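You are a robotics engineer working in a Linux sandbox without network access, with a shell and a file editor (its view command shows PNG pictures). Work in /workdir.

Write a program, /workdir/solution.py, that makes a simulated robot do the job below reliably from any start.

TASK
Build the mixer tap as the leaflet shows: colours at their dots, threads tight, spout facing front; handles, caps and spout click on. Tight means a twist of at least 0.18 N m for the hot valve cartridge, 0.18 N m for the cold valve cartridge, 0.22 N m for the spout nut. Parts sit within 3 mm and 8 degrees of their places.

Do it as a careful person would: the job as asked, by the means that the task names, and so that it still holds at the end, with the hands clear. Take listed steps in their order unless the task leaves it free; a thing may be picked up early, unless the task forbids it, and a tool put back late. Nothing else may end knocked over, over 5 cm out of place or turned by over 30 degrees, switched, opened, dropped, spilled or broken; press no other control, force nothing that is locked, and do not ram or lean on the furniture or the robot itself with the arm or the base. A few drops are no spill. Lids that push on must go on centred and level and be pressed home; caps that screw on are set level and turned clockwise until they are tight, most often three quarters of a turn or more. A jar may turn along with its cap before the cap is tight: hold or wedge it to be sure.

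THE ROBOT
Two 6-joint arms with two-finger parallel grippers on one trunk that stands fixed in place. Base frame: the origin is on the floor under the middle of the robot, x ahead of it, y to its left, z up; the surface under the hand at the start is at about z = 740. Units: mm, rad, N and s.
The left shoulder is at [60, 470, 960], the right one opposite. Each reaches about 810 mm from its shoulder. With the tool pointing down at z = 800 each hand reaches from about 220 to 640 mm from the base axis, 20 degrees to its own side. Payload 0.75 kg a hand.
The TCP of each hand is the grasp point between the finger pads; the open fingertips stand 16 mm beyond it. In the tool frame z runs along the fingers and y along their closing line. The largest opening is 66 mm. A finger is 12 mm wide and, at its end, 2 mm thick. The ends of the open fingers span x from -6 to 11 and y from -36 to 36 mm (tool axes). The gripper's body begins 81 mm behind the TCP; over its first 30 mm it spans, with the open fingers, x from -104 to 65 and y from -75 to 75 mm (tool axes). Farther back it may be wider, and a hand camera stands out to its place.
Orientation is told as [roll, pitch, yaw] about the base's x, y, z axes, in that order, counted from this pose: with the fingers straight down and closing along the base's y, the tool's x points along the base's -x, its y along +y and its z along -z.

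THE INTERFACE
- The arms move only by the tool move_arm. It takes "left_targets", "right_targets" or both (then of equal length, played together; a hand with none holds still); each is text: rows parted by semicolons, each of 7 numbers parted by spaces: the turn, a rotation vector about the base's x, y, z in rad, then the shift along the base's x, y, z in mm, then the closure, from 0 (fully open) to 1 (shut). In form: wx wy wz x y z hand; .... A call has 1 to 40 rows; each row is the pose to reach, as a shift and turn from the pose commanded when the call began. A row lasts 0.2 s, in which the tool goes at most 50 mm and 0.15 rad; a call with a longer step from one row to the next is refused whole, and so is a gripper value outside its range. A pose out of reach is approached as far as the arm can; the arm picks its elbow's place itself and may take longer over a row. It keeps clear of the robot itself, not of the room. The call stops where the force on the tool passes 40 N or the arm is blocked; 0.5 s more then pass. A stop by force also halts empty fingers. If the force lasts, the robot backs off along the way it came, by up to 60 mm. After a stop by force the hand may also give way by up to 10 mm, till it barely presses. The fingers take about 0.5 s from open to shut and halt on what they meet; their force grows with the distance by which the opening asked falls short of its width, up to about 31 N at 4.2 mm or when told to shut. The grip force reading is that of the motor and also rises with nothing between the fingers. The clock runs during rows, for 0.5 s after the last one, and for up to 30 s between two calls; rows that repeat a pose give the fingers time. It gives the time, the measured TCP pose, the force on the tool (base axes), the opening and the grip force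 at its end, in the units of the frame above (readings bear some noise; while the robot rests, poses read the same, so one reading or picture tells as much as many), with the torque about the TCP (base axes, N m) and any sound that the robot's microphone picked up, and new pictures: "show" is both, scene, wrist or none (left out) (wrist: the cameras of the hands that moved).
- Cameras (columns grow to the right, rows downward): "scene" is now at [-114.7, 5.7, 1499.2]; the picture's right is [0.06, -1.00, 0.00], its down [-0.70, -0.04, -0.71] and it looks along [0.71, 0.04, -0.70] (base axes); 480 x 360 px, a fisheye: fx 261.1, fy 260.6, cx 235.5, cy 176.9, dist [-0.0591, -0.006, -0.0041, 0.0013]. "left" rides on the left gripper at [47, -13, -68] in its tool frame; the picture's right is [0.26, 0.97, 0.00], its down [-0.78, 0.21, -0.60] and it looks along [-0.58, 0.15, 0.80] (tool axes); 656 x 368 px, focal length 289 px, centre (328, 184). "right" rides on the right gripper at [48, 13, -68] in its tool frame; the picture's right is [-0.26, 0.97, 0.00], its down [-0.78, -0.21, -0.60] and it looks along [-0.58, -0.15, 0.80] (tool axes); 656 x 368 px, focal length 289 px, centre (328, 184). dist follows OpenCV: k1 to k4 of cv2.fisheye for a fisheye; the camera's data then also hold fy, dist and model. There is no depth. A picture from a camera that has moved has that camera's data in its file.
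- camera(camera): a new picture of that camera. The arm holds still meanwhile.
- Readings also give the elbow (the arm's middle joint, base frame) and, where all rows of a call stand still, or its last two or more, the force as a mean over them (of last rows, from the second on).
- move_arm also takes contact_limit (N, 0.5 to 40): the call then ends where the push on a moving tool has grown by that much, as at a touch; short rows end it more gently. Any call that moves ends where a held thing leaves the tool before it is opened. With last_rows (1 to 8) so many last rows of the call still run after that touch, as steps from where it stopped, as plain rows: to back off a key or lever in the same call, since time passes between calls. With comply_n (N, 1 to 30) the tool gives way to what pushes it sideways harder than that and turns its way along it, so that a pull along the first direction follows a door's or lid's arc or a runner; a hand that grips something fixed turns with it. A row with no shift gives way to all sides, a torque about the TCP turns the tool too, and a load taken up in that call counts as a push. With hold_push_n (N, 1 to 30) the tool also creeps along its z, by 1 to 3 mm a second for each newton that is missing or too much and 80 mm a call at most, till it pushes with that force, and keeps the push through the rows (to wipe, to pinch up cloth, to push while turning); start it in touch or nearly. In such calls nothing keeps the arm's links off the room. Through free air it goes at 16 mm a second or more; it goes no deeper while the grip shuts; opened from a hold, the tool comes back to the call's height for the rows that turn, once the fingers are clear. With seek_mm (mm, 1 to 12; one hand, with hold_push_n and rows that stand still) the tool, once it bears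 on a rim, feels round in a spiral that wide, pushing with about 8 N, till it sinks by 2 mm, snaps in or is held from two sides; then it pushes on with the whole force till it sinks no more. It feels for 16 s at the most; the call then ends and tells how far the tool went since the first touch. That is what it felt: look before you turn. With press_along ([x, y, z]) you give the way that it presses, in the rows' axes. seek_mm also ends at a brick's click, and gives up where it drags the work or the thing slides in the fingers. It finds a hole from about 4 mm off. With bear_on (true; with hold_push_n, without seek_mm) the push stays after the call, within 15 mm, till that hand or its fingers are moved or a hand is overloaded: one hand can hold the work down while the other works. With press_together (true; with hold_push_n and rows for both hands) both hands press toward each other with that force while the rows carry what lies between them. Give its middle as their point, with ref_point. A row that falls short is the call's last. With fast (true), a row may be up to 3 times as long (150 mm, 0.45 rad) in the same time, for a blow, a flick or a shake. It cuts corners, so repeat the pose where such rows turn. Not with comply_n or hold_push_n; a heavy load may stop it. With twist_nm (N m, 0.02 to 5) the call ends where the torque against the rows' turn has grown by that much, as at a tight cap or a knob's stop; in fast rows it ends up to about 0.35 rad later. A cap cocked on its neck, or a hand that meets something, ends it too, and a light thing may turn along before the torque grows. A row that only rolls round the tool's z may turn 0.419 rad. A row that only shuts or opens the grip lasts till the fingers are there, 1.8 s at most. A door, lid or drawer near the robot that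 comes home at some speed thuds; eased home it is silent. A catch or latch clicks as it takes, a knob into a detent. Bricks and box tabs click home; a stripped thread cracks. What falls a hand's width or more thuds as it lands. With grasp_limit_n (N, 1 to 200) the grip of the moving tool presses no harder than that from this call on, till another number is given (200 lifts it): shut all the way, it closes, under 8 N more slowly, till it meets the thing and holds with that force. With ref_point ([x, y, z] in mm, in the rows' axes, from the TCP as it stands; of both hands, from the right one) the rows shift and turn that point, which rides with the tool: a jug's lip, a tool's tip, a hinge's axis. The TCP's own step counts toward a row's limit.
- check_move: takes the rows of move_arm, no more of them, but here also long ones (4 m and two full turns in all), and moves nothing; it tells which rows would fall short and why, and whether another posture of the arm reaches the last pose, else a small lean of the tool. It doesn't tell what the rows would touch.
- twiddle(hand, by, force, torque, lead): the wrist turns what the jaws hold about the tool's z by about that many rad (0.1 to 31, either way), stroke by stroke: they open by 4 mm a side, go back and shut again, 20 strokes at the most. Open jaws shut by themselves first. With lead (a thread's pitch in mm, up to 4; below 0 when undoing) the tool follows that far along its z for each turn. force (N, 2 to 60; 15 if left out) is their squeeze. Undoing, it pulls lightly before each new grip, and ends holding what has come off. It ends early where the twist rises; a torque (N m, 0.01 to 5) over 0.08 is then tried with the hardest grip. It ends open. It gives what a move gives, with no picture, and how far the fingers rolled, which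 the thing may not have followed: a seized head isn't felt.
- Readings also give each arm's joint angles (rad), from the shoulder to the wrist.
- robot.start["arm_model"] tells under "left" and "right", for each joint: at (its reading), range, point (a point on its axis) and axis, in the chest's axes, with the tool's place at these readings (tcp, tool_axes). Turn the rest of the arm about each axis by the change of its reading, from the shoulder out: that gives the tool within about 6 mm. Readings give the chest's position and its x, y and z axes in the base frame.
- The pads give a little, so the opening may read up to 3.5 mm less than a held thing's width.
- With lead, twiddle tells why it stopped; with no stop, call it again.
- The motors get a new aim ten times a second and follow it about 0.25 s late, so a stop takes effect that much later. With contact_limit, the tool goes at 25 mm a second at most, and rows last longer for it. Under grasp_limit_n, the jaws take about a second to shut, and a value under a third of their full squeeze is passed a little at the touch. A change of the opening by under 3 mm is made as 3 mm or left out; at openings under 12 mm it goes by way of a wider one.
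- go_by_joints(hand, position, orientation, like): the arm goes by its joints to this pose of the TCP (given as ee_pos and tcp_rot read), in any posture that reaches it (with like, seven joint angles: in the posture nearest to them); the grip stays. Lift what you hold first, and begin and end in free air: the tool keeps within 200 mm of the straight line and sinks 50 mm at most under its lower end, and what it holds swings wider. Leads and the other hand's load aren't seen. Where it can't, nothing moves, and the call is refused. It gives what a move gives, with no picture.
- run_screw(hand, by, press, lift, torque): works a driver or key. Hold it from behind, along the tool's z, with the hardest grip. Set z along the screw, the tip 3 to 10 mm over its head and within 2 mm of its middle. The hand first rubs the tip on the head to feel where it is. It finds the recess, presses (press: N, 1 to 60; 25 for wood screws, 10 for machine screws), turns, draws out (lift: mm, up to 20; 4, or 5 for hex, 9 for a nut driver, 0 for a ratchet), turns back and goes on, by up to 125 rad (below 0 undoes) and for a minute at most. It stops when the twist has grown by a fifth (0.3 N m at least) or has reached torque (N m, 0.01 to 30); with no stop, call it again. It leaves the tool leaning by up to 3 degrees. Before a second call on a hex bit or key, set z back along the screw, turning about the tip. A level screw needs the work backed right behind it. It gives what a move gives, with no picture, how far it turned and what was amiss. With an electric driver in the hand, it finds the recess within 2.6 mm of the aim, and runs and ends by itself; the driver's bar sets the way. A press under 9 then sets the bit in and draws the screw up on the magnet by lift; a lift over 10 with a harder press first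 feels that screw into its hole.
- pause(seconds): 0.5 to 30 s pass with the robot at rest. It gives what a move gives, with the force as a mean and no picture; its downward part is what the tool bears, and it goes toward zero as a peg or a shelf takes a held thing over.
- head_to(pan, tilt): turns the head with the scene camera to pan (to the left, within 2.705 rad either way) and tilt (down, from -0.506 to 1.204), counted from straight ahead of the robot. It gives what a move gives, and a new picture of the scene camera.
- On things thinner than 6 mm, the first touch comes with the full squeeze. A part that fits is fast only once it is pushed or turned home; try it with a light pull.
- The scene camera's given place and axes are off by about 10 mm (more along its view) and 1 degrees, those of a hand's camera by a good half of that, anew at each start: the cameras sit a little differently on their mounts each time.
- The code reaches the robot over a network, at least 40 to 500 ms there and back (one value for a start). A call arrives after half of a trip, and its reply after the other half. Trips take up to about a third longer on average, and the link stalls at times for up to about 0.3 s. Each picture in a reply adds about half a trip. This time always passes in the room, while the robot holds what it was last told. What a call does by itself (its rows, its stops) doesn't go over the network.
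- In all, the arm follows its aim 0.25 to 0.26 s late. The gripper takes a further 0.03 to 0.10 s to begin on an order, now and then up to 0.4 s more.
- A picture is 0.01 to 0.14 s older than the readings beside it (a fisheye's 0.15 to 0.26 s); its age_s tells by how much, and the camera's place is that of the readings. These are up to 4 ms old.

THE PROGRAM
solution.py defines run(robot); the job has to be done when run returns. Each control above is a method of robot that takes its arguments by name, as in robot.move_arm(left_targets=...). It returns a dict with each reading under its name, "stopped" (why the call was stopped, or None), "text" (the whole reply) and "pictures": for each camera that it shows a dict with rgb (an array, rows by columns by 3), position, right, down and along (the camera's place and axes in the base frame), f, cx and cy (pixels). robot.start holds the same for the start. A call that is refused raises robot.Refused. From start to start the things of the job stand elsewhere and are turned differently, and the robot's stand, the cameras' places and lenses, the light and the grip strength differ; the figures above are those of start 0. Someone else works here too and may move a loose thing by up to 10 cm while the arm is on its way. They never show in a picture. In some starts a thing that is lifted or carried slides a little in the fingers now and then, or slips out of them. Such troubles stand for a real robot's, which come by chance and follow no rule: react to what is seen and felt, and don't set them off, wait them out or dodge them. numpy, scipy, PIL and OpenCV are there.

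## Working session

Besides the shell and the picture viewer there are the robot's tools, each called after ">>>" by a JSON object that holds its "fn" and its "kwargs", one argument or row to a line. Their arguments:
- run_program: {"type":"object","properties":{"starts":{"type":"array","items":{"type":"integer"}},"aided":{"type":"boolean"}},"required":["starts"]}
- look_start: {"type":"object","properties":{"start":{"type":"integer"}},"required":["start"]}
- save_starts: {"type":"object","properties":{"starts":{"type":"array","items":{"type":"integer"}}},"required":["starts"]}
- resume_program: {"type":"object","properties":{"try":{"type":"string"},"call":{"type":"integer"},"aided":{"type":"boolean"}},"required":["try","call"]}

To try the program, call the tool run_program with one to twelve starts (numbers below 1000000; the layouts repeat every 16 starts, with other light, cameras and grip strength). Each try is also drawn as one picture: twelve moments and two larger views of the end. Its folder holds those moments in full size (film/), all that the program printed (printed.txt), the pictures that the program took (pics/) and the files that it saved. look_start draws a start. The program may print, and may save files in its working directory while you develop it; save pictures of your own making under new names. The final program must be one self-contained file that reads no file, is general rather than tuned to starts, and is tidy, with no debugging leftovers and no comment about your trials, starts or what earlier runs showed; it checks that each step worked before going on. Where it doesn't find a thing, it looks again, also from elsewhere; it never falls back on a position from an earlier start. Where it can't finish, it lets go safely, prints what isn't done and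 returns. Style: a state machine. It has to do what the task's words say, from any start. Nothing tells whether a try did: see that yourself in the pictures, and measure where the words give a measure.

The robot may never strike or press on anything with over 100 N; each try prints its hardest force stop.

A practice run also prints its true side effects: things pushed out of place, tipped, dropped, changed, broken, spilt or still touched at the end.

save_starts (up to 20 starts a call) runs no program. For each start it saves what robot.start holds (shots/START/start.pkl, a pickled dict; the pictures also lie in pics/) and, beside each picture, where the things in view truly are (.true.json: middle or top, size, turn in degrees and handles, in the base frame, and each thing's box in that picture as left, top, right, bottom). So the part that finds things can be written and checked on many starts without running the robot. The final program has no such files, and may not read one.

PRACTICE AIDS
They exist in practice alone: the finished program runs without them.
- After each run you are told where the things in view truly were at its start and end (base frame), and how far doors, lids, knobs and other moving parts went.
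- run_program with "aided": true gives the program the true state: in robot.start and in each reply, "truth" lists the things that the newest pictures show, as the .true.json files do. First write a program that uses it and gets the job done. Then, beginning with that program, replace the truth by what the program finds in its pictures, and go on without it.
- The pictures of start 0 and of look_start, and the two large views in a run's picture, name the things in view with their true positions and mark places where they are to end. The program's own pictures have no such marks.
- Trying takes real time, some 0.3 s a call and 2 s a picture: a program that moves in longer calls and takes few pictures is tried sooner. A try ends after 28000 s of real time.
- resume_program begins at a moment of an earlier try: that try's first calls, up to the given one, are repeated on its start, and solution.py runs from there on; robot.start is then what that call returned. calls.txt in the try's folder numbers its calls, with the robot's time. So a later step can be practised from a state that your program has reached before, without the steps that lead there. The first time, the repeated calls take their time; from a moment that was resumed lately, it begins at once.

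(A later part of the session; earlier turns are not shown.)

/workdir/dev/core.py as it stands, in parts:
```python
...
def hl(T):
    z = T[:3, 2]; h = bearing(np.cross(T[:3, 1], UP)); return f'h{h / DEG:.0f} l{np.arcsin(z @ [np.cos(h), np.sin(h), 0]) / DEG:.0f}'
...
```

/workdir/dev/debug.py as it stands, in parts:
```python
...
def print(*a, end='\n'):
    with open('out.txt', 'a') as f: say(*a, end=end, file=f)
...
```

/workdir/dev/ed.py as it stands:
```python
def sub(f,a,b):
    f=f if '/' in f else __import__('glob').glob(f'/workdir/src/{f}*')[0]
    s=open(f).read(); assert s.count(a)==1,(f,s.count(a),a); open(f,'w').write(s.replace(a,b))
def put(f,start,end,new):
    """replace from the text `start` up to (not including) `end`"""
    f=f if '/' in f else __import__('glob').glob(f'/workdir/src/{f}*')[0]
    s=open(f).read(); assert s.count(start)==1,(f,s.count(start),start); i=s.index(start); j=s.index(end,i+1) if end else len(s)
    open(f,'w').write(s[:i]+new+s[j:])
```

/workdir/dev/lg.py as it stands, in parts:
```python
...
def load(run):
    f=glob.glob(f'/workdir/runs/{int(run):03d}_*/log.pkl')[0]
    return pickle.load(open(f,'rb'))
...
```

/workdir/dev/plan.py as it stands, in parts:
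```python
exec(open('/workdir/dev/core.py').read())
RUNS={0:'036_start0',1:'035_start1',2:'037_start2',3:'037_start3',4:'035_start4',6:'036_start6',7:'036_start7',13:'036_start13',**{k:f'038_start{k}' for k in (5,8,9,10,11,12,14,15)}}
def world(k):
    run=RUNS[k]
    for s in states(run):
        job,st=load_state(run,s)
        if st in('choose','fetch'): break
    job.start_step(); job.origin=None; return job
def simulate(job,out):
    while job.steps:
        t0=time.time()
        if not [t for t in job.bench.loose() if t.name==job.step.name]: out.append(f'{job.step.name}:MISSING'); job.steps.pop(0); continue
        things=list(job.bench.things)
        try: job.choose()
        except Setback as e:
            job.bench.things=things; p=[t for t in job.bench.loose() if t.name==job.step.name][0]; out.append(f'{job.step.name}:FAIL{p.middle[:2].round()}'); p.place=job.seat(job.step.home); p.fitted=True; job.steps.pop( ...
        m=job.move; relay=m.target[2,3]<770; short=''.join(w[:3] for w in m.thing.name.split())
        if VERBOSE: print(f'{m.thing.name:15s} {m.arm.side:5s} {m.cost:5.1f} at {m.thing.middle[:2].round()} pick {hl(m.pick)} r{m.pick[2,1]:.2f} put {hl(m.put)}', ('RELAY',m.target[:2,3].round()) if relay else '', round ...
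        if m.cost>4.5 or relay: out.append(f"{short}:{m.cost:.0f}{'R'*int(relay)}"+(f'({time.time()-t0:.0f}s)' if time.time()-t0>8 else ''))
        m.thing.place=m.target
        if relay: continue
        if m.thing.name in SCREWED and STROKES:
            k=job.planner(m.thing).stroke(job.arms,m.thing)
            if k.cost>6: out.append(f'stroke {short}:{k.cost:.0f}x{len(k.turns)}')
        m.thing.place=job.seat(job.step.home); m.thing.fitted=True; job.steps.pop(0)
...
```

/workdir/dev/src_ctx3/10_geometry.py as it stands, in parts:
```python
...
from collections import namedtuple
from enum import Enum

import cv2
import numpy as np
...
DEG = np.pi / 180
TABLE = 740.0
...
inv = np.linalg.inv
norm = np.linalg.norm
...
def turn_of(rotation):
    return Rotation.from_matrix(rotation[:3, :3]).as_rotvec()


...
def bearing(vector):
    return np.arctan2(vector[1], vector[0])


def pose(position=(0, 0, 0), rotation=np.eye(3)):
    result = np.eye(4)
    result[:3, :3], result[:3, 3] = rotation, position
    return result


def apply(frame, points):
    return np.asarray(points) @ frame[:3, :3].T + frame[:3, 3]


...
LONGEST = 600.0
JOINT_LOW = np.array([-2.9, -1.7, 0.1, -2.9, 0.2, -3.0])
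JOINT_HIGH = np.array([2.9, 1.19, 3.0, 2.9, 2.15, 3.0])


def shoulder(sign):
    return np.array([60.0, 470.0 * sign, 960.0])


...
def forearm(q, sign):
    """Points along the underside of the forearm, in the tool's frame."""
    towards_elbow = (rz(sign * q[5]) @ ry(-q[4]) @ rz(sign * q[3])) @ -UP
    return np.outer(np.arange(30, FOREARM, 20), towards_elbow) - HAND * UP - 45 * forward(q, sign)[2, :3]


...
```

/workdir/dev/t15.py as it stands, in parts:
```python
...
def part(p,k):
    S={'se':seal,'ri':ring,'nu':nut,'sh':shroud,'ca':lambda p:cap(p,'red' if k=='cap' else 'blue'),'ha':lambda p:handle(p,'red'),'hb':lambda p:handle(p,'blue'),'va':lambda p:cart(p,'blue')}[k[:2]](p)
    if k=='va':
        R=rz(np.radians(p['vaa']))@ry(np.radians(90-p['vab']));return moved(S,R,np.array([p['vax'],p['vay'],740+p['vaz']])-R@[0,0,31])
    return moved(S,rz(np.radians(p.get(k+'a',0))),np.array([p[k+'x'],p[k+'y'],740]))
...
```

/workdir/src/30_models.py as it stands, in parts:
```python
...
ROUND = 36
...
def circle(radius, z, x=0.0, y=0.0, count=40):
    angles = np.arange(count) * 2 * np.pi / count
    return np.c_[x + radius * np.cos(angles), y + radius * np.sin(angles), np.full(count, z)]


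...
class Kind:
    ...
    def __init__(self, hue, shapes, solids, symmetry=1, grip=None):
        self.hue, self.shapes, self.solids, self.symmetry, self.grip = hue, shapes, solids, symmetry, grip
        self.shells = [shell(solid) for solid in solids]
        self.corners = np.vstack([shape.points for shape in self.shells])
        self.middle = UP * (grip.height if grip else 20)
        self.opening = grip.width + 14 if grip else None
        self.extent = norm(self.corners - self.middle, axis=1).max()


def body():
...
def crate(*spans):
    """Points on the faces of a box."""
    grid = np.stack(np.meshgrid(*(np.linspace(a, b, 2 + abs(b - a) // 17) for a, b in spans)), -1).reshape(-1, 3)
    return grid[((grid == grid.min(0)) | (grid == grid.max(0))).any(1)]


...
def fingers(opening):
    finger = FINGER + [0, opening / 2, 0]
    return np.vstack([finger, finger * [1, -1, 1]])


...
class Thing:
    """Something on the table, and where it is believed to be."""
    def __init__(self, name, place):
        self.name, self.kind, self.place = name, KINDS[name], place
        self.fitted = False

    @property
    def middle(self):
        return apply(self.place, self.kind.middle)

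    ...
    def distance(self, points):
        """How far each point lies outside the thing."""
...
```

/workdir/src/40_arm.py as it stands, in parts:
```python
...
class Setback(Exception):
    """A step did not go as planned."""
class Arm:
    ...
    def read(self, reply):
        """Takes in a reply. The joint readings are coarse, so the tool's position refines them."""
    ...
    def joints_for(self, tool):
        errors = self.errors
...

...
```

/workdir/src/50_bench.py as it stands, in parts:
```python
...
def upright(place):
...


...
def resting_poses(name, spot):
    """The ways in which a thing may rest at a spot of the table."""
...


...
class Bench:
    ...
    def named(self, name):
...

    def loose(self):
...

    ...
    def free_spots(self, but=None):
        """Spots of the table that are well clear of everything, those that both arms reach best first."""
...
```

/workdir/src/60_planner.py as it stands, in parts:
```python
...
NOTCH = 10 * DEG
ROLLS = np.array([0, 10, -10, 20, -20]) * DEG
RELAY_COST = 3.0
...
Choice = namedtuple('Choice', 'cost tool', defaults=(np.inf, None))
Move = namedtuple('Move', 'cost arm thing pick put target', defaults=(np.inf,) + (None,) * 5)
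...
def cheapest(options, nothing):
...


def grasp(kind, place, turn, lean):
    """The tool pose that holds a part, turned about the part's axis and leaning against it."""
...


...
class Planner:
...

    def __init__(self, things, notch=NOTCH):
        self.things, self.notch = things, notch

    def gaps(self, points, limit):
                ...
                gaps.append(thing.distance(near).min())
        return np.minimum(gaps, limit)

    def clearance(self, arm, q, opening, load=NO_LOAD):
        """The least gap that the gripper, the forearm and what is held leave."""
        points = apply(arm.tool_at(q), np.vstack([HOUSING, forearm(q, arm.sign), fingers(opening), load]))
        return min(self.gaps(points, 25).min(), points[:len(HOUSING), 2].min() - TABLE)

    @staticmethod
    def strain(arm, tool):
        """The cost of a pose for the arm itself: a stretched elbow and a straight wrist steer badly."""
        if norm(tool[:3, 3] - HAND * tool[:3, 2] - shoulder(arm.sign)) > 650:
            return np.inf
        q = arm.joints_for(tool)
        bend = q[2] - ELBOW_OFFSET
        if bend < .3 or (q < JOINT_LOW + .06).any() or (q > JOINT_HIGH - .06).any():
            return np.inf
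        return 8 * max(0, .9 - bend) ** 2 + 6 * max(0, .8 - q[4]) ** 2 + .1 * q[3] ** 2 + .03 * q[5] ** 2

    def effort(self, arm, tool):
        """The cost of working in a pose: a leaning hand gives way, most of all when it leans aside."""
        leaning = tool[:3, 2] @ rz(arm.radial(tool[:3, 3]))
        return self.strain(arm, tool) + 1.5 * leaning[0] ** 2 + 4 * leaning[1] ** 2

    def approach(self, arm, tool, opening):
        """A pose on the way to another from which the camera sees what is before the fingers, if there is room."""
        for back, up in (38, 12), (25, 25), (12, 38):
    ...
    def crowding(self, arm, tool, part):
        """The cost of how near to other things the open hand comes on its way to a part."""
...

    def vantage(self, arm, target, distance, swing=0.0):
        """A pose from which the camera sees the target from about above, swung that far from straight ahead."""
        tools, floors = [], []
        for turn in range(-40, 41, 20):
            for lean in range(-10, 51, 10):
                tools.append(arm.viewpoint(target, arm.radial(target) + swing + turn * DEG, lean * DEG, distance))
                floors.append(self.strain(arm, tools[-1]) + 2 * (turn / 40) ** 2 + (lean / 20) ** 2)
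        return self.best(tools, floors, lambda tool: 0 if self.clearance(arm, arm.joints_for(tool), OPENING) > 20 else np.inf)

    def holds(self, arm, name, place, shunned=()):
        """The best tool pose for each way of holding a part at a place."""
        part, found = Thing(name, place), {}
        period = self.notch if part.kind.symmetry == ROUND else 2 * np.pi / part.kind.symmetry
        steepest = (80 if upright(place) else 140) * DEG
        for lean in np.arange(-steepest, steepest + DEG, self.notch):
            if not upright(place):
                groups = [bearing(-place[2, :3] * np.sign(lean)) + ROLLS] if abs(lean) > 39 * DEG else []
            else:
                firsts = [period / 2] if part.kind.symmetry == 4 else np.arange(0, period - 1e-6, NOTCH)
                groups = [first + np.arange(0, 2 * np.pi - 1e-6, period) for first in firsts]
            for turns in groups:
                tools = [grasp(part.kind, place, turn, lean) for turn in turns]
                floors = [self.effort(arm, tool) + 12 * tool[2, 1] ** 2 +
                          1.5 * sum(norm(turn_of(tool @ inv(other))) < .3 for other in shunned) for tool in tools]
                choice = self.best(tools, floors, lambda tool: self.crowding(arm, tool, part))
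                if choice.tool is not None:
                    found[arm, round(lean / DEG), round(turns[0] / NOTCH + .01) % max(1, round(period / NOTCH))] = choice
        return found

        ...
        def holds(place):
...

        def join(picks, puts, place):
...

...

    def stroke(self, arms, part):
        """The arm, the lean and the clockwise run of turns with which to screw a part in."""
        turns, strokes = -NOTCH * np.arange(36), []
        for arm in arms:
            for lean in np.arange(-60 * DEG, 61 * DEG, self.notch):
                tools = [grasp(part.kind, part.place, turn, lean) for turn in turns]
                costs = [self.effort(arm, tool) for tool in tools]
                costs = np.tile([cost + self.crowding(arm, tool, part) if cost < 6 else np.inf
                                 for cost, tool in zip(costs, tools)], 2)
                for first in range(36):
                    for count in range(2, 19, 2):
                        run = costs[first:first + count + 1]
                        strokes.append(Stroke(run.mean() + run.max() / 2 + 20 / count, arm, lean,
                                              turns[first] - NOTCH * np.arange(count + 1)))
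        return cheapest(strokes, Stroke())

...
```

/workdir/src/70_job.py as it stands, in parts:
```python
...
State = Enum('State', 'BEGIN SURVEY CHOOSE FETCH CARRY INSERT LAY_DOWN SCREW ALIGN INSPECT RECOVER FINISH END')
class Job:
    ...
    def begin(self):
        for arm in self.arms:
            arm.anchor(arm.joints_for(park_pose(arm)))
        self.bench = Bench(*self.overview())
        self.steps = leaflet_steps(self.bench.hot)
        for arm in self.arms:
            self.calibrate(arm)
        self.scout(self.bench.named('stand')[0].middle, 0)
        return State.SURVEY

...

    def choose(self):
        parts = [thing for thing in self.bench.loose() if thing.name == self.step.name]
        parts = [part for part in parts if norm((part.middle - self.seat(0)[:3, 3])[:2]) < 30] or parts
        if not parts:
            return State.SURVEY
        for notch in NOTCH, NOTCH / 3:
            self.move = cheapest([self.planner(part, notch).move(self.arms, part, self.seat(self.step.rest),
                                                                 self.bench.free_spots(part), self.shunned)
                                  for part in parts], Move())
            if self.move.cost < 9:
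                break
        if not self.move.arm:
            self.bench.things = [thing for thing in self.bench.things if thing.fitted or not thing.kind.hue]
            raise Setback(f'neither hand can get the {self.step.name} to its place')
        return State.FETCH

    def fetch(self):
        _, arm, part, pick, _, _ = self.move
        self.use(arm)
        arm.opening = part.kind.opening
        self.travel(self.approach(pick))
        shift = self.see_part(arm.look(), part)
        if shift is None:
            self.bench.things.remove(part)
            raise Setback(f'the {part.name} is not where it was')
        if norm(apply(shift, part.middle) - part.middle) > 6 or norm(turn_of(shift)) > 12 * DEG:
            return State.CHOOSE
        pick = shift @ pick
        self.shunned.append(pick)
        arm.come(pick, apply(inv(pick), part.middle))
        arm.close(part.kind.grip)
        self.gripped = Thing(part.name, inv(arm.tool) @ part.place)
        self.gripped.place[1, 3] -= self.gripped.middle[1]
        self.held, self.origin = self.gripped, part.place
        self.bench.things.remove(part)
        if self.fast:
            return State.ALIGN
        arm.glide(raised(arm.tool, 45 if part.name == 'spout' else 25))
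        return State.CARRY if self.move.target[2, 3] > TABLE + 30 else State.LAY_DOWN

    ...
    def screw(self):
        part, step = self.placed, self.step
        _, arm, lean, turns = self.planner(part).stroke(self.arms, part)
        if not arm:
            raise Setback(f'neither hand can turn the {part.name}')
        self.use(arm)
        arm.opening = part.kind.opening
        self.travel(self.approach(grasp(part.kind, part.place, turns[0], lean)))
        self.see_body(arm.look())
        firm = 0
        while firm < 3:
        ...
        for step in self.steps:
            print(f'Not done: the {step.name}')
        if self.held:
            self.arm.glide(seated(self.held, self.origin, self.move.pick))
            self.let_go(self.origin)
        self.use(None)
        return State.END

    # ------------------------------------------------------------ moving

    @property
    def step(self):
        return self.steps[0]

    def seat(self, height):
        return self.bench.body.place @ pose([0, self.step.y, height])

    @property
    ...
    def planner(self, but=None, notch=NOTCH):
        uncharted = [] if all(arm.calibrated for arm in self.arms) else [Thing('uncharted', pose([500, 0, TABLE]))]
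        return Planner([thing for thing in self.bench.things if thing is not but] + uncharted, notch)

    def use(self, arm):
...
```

```bash
cd /workdir/dev; cat > t57.py <<'E'
exec(open('/workdir/dev/plan.py').read().split("if __name__")[0])
PIECES=dict(box=crate((-32, 32), (-75, 75), (-111, -81)),cam=crate((36, 66), (-32, 32), (-105, -55)),motor=crate((-104, -36), (-22, 22), (-150, -95)),wrist=np.vstack([circle(42, z, count=12) for z in range(-130, -231, -20)]))
def diag(job,part):
    P=job.planner(part); rows=[]
    for arm in job.arms:
        for lean in np.arange(-140,141,4):
            if upright(part.place) and abs(lean)>70 or not upright(part.place) and abs(lean)<39: continue
            for turn in (np.arange(45,360,90) if part.kind.symmetry==4 else np.arange(0,360,5)) if upright(part.place) else (bearing(-part.place[2,:3]*np.sign(lean))+ROLLS)/DEG:
                tool=grasp(part.kind,part.place,turn*DEG,lean*DEG); e=P.effort(arm,tool)
                if e>20: continue
                q=arm.joints_for(tool); worst=(99,)
                for k,v in {**PIECES,'fore':forearm(q,arm.sign),'tips':fingers(part.kind.opening)}.items():
                    pts=apply(tool,v)
                    for t in P.things:
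                        if norm(t.middle-part.middle)<350: worst=min(worst,(round(t.distance(pts).min()+2.5*(k=='tips'),1),k,t.name))
                    if k!='tips': worst=min(worst,(round(pts[:,2].min()-TABLE,1),k,'table'))
                rows.append((worst,arm.side,hl(tool),round(e,1)))
    rows.sort(reverse=True)
    return ' | '.join(f'{r[0][0]} {r[0][1]}-{r[0][2]} {r[1][0]} {r[2]} e{r[3]}' for r in [next((r for r in rows if r[1]==s),None) for s in ('left','right')] if r)
for k,name in (2,'red cap'),(3,'blue cartridge'),(4,'blue handle'),(5,'gland ring'),(6,'red cap'),(12,'gland ring'),(15,'blue cartridge'):
    job=world(k); part=job.bench.named(name)[0]; print(k,name,(part.middle-job.bench.body.middle)[:2].round(),job.bench.body.middle[:2].round(),'leaflet',job.bench.named('leaflet')[0].place[:2,3].round(), round(bearing(part.place[:3,2])/DEG))
    print('   early',diag(job,part))
    while job.step.name!=name:
        p=[t for t in job.bench.loose() if t.name==job.step.name][0]; p.place=job.seat(job.step.home); p.fitted=True; job.steps.pop(0)
    print('   late ',diag(job,part),flush=True)
E
python3 t57.py
```

```text
2 red cap [100.   7.] [498.  55.] leaflet [714. 129.] 152
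   early 13.6 motor-body l h120 l-32 e1.3
   late  4.8 box-red handle l h120 l-32 e1.3
3 blue cartridge [ 94. -28.] [479.  65.] leaflet [692. 188.] -178
   early 4.7 box-body l h-178 l-32 e1.4
   late  -1.5 box-red cartridge l h-178 l-32 e1.4
4 blue handle [  82. -193.] [495. 150.] leaflet [667. 165.] 38
   early -0.7 cam-body l h-46 l48 e2.9 | 2.5 box-spout r h44 l28 e0.7
   late  -0.7 cam-body l h-46 l48 e2.9 | 2.5 box-spout r h44 l28 e0.7
5 gland ring [ 76. -69.] [501.  96.] leaflet [741. -17.] 87
   early 2.4 tips-body l h165 l-32 e1.4
   late  -0.3 box-blue cartridge l h150 l-28 e1.3
6 red cap [101.  -8.] [505. -20.] leaflet [710. -70.] 123
   early -1.5 motor-body r h-125 l-40 e1.9
   late  -3.0 wrist-blue handle r h-125 l-40 e1.9
12 gland ring [140.  19.] [509.  43.] leaflet [736.   4.] -109
   early 2.6 cam-body l h-40 l44 e2.1
   late  2.6 cam-body l h-40 l44 e2.1
15 blue cartridge [77. 33.] [481.  -5.] leaflet [685. -32.] 27
   early 
   late  
```

```bash
cd /workdir/dev; python3 - <<'E'
import pickle,numpy as np,glob
s=pickle.load(open('/workdir/shots/0/start.pkl','rb'))
m=s['arm_model']['left']
for j in (m['joints'] if isinstance(m,dict) and 'joints' in m else [m]): print(j)
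mx=[]
for f in glob.glob('/workdir/runs/03[257]*/log.pkl'):
    for e in pickle.load(open(f,'rb')):
        for sd in('left','right'):
            if sd+'_joint angles' in e['d']: mx.append(e['d'][sd+'_joint angles'])
mx=np.array(mx); print(mx.min(0),mx.max(0))
E
```

```text
{'at': [1.04022, 0.14085, 0.0, 1.32052, 0.00209, 1.69297, 1.03847], 'range': [[-3.05433, 3.05433], [-1.81514, 1.22173], [0.0, 0.0], [0.03491, 3.10669], [-3.05433, 3.05433], [-1.8326, 2.19911], [-3.05433, 3.05433]], 'point': [[60.0, 470.0, -48.0], [60.0, 470.0, 0.0], [60.0, 470.0, 0.0], [111.2, 382.8, 288.7], [211.8, 211.3, 310.5], [262.1, 125.6, 321.4], [261.2, 126.6, 216.7]], 'axis': [[0.0, 0.0, -1.0], [0.8625, 0.5061, 0.0], [0.0, 0.0, 0.0], [0.8625, 0.5061, 0.0], [-0.503, 0.8573, -0.1092], [0.8626, 0.5059, -0.0021], [0.0083, -0.01, 0.9999]], 'slides': [False, False, False, False, False, False, False], 'tcp': [260.5, 127.6, 121.7], 'tool_axes': [[-1.0, 0.0012, 0.0075], [0.0013, 1.0, 0.01], [-0.0075, 0.01, -0.9999]]}
[-1.206 -0.435  0.     0.389 -2.199  0.368 -2.826] [1.244 1.143 0.    2.494 2.421 1.946 2.913]
```

```bash
cd /workdir/dev; cat > /tmp/e.py <<'E'
exec(open('/workdir/dev/ed.py').read())
put('10',"JOINT_LOW =","\n\ndef shoulder","""JOINT_LOW = np.array([-2.9, -1.7, 0.1, -2.9, 0.2, -3.0])
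JOINT_HIGH = np.array([2.9, 1.22, 3.0, 2.9, 2.15, 3.0])
JOINT_MARGIN = np.array([.06, .02, .06, .06, .06, .06])
""")
sub('60',"(q < JOINT_LOW + .06).any() or (q > JOINT_HIGH - .06).any()","(q < JOINT_LOW + JOINT_MARGIN).any() or (q > JOINT_HIGH - JOINT_MARGIN).any()")
E
python3 /tmp/e.py; python3 t57.py | grep -v "^[0-9]"; ls ../runs/037_start2/film | head -20; python3 - <<'E'
import cv2,glob,numpy as np
f=sorted(glob.glob('/workdir/runs/035_start0/film/*'))
ims=[cv2.imread(x) for x in f[2:10:2]]; print(ims[0].shape)
cv2.imwrite('/workdir/pics/m.png',cv2.resize(np.vstack([np.hstack(ims[:2]),np.hstack(ims[2:4])]),None,fx=1,fy=1))
E
```

```text
   early 24.2 tips-body l h115 l-28 e2.2
   late  4.8 box-red handle l h120 l-32 e1.3
   early 12.4 box-body l h-178 l-24 e1.8
   late  2.3 box-red cartridge l h-178 l-24 e1.8
   early 5.7 cam-body l h-46 l44 e2.4 | 5.5 box-spout r h44 l20 e2.1
   late  -0.2 cam-shroud l h-46 l44 e2.4 | 5.5 box-spout r h44 l20 e2.1
   early 3.2 tips-body l h165 l-28 e2.0 | -3.6 tips-body r h-130 l-40 e2.2
   late  1.4 box-blue cartridge l h150 l-24 e2.1 | -3.6 tips-body r h-130 l-40 e2.2
   early -7.8 cam-body l h-65 l56 e2.6 | 10.3 motor-body r h-120 l-36 e2.1
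   late  -7.8 cam-body l h-65 l56 e2.6 | 1.1 wrist-blue handle r h-125 l-36 e1.9
   early 10.6 cam-body l h-50 l40 e1.9
   late  10.6 cam-body l h-50 l40 e1.9
   early 5.3 tips-body l h-152 l-10 e2.4 | -2.5 motor-body r h-153 l-42 e2.3
   late  1.8 box-red cartridge l h-152 l-14 e1.9 | -2.5 motor-body r h-153 l-42 e2.3
00_0s.png
01_54s.png
02_117s.png
03_202s.png
04_326s.png
05_514s.png
06_716s.png
07_931s.png
08_1119s.png
09_1294s.png
10_1475s.png
11_1651s.png
(400, 640, 3)
```

View /workdir/pics/m.png

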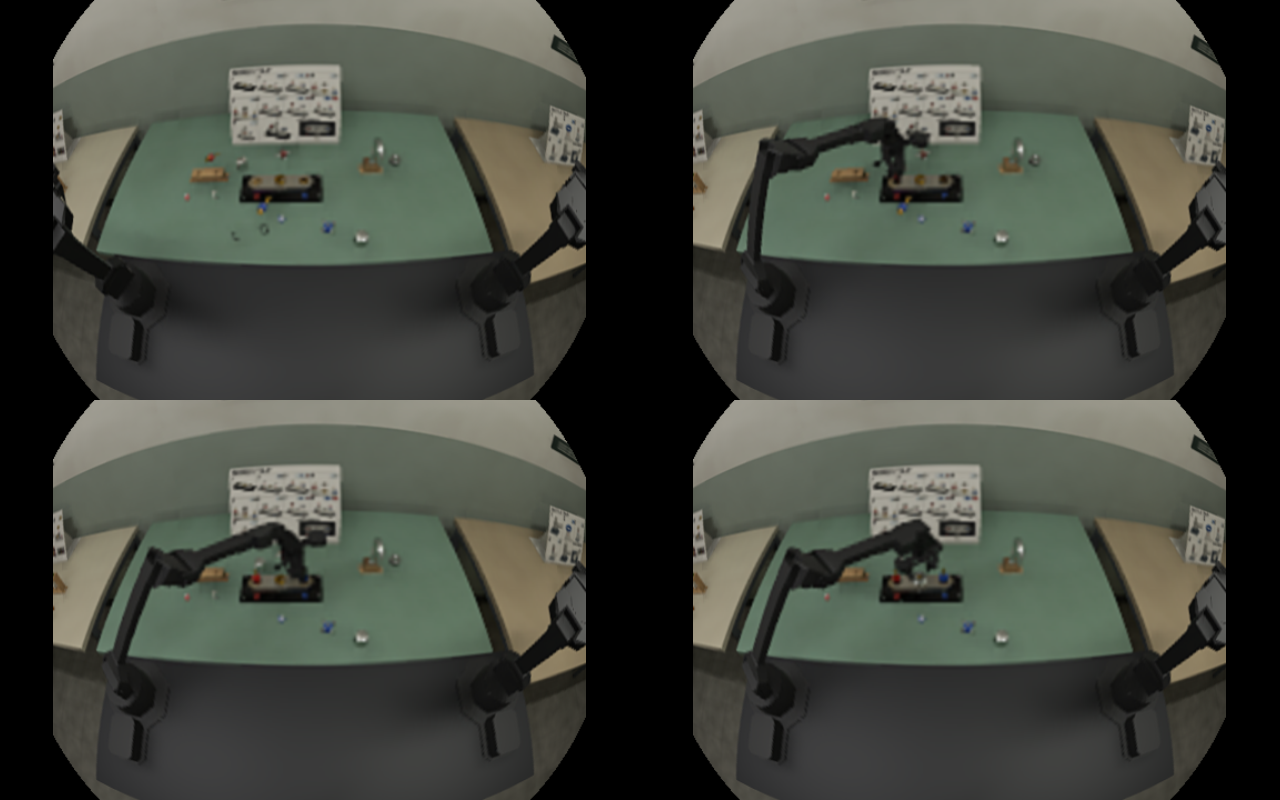

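```bash
cd /workdir/dev; cat > /tmp/e.py <<'E'
exec(open('/workdir/dev/ed.py').read())
sub('30',"grip.width + 14 if grip","grip.width + 10 if grip")
sub('30',"        self.fitted = False\n","        self.fitted = self.handy = False\n")
put('60',"    @staticmethod\n    def best","    def vantage",'''    @staticmethod
    def best(tools, floors, surcharge, limit=np.inf):
        """The cheapest of some poses, whose costs are their floors and a surcharge that is slow to reckon."""
        choice = Choice()
        for index in np.argsort(floors):
            if floors[index] >= min(choice.cost, limit):
                break
            choice = cheapest([Choice(floors[index] + surcharge(tools[index]), tools[index])], choice)
        return choice

''')
put('60',"    def holds(self","    def stroke(",'''    def holds(self, name, place, limit=np.inf):
        """The best tool pose for each way of holding a part at a place."""
        part, found = Thing(name, place), {}
        period = self.notch if part.kind.symmetry == ROUND else 2 * np.pi / part.kind.symmetry
        steepest = (80 if upright(place) else 140) * DEG
        for arm, lean in product(self.arms, np.arange(-steepest, steepest + DEG, self.notch)):
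            if not upright(place):
                groups = [bearing(-place[2, :3] * np.sign(lean)) + ROLLS] if abs(lean) > 39 * DEG else []
            else:
                firsts = [period / 2] if part.kind.symmetry == 4 else np.arange(0, period - 1e-6, NOTCH)
                groups = [first + np.arange(0, 2 * np.pi - 1e-6, period) for first in firsts]
            for turns in groups:
                tools = [grasp(part.kind, place, turn, lean) for turn in turns]
                floors = [self.effort(arm, tool) + 12 * tool[2, 1] ** 2 +
                          1.5 * sum(norm(turn_of(tool @ inv(other))) < .3 for other in self.shunned) for tool in tools]
                choice = self.best(tools, floors, lambda tool: self.crowding(arm, tool, part), limit)
                if choice.tool is not None:
                    found[arm, round(lean / DEG), round(turns[0] / NOTCH + .01) % max(1, round(period / NOTCH))] = choice
        return found

    def ease(self, thing):
        """The cost of the best way to take hold of a part."""
        return cheapest(self.holds(thing.name, thing.place, 9).values(), Choice()).cost

    def move(self, thing, target, spots, direct=True):
        """The cheapest move of a part to the target, or else to a spot from which it gets there more easily."""
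        def join(picks, puts, place):
            return cheapest([Move(picks[way].cost + puts[way].cost, way[0], thing, picks[way].tool, puts[way].tool, place)
                             for way in picks if way in puts], Move())

        here, there = self.holds(thing.name, thing.place), self.holds(thing.name, target)
        least = RELAY_COST + sum(cheapest(holds.values(), Choice()).cost for holds in (here, there))
        best = join(here, there, target) if direct else Move()
        for place in [place for spot in spots for place in resting_poses(thing.name, spot)]:
            if best.cost > least:
                between = self.holds(thing.name, place, min(best.cost - least, 4))
                first = join(here, between, place)
                best = cheapest([first._replace(cost=first.cost + join(between, there, target).cost + RELAY_COST)], best)
        return best

''')
sub('60',"""    def __init__(self, things, notch=NOTCH):
        self.things, self.notch = things, notch
""","""    def __init__(self, things, arms=(), shunned=(), notch=NOTCH):
        self.things, self.arms, self.shunned, self.notch = things, arms, shunned, notch
""")
sub('60',"def stroke(self, arms, part):","def stroke(self, part):")
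sub('60',"        for arm in arms:\n            for lean in np.arange(-60","        for arm in self.arms:\n            for lean in np.arange(-60")
sub('10',"from enum import Enum\n","from enum import Enum\nfrom itertools import product\n")
sub('70',".stroke(self.arms, part)",".stroke(part)")
sub('70',"+ uncharted, notch)","+ uncharted,\n                       self.arms, self.shunned, notch)")
put('70',"    def choose(self):","    def fetch(self)",'''    def choose(self):
        """Plans the next move: of a part that the growing tap would shut in, or else of the step's own part."""
        self.move = self.rescue()
        parts = [thing for thing in self.bench.loose() if thing.name == self.step.name]
        parts = [part for part in parts if norm((part.middle - self.seat(0)[:3, 3])[:2]) < 30] or parts
        if not self.move.arm and not parts:
            return State.SURVEY
        if not self.move.arm:
            self.move = self.best_move(parts, self.step)
        if not self.move.arm:
            self.bench.things = [thing for thing in self.bench.things if thing.fitted or not thing.kind.hue]
            raise Setback(f'neither hand can get the {self.step.name} to its place')
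        return State.FETCH

''')
sub('70',"""    # ------------------------------------------------------------ moving
""",'''    # ------------------------------------------------------------ planning

    def best_move(self, parts, step, direct=True):
        for notch in NOTCH, NOTCH / 3:
            move = cheapest([self.planner(part, notch).move(part, self.seat(step.rest, step), self.bench.free_spots(part), direct)
                             for part in parts], Move())
            if move.cost < 6 + RELAY_COST * (move.target is not None and move.target[2, 3] < TABLE + 30):
                break
        return move

    def rescue(self):
        """A move that brings a part forward which would be hard to get at when its turn comes, if there is one."""
        for part in self.bench.loose():
            turn = max(index for index, step in enumerate(self.steps) if step.name == part.name)
            if part.handy or not turn:
                continue
            now, later = self.planner(part, NOTCH / 2), self.planner(part, NOTCH / 2)
            later.things = [thing for thing in now.things if thing.name not in [step.name for step in self.steps[:turn]]]
            later.things += [Thing(step.name, self.seat(step.home, step)) for step in self.steps[:turn]]
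            cost = later.ease(part)
            part.handy = cost < RELAY_COST + 1
            if not part.handy and now.ease(part) + RELAY_COST < cost:
                move = self.best_move([part], self.steps[turn], direct=False)
                if move.arm:
                    return move
        return Move()

    # ------------------------------------------------------------ moving
''')
sub('70',"""    def seat(self, height):
        return self.bench.body.place @ pose([0, self.step.y, height])""","""    def seat(self, height, step=None):
        return self.bench.body.place @ pose([0, (step or self.step).y, height])""")
sub('/workdir/dev/plan.py',".stroke(job.arms,m.thing)",".stroke(m.thing)")
sub('/workdir/dev/plan.py',"job.origin=None;","job.origin=None; [setattr(t,'handy',False) for t in job.bench.things];")
sub('/workdir/dev/plan.py',"7:'036_start7',13:","7:'036_start7',13:")
sub('/workdir/dev/plan.py',"""{'R'*int(relay)}\"""","""{'R'*int(relay)}{'!'*(m.thing.name!=job.step.name)}\"""")
E
python3 /tmp/e.py; (python3 plan.py 0 1 2 3 4 5 6 7 > /tmp/p1 2>&1 & python3 plan.py 8 9 10 11 12 13 14 15 > /tmp/p2 2>&1; wait; cat /tmp/p1 /tmp/p2)
```

```text
0 redcar:6R(10s) blucar:5 nut:3R 52s
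1 blucar:5 redhan:3R 43s
2 redcap:6R!(10s) blucar:5 nut:5 blucap:6 48s
3 blucar:10R!(55s) redcar:5 89s
4 redcar:6(8s) blucar:6R(10s) bluhan:10R spo:6 58s
5 glarin:14R!(29s) blucar:8R(10s) blucap:8(12s) 85s
6 redcap:9R!(22s) sea:4R 52s
7 red cartridge:MISSING 41s
8  44s
9 shr:3R 42s
10 redcar:8R(11s) glarin:5 54s
11  44s
12 blucar:7R(12s) glarin:7(12s) blucap:5 63s
13 stroke nut:7x5 blucap:7(10s) 40s
14 blucar:9R(33s) glarin:4R redhan:3R 67s
15 blucar:13R!(44s) stroke nut:6x7 blucap:5 66s
```

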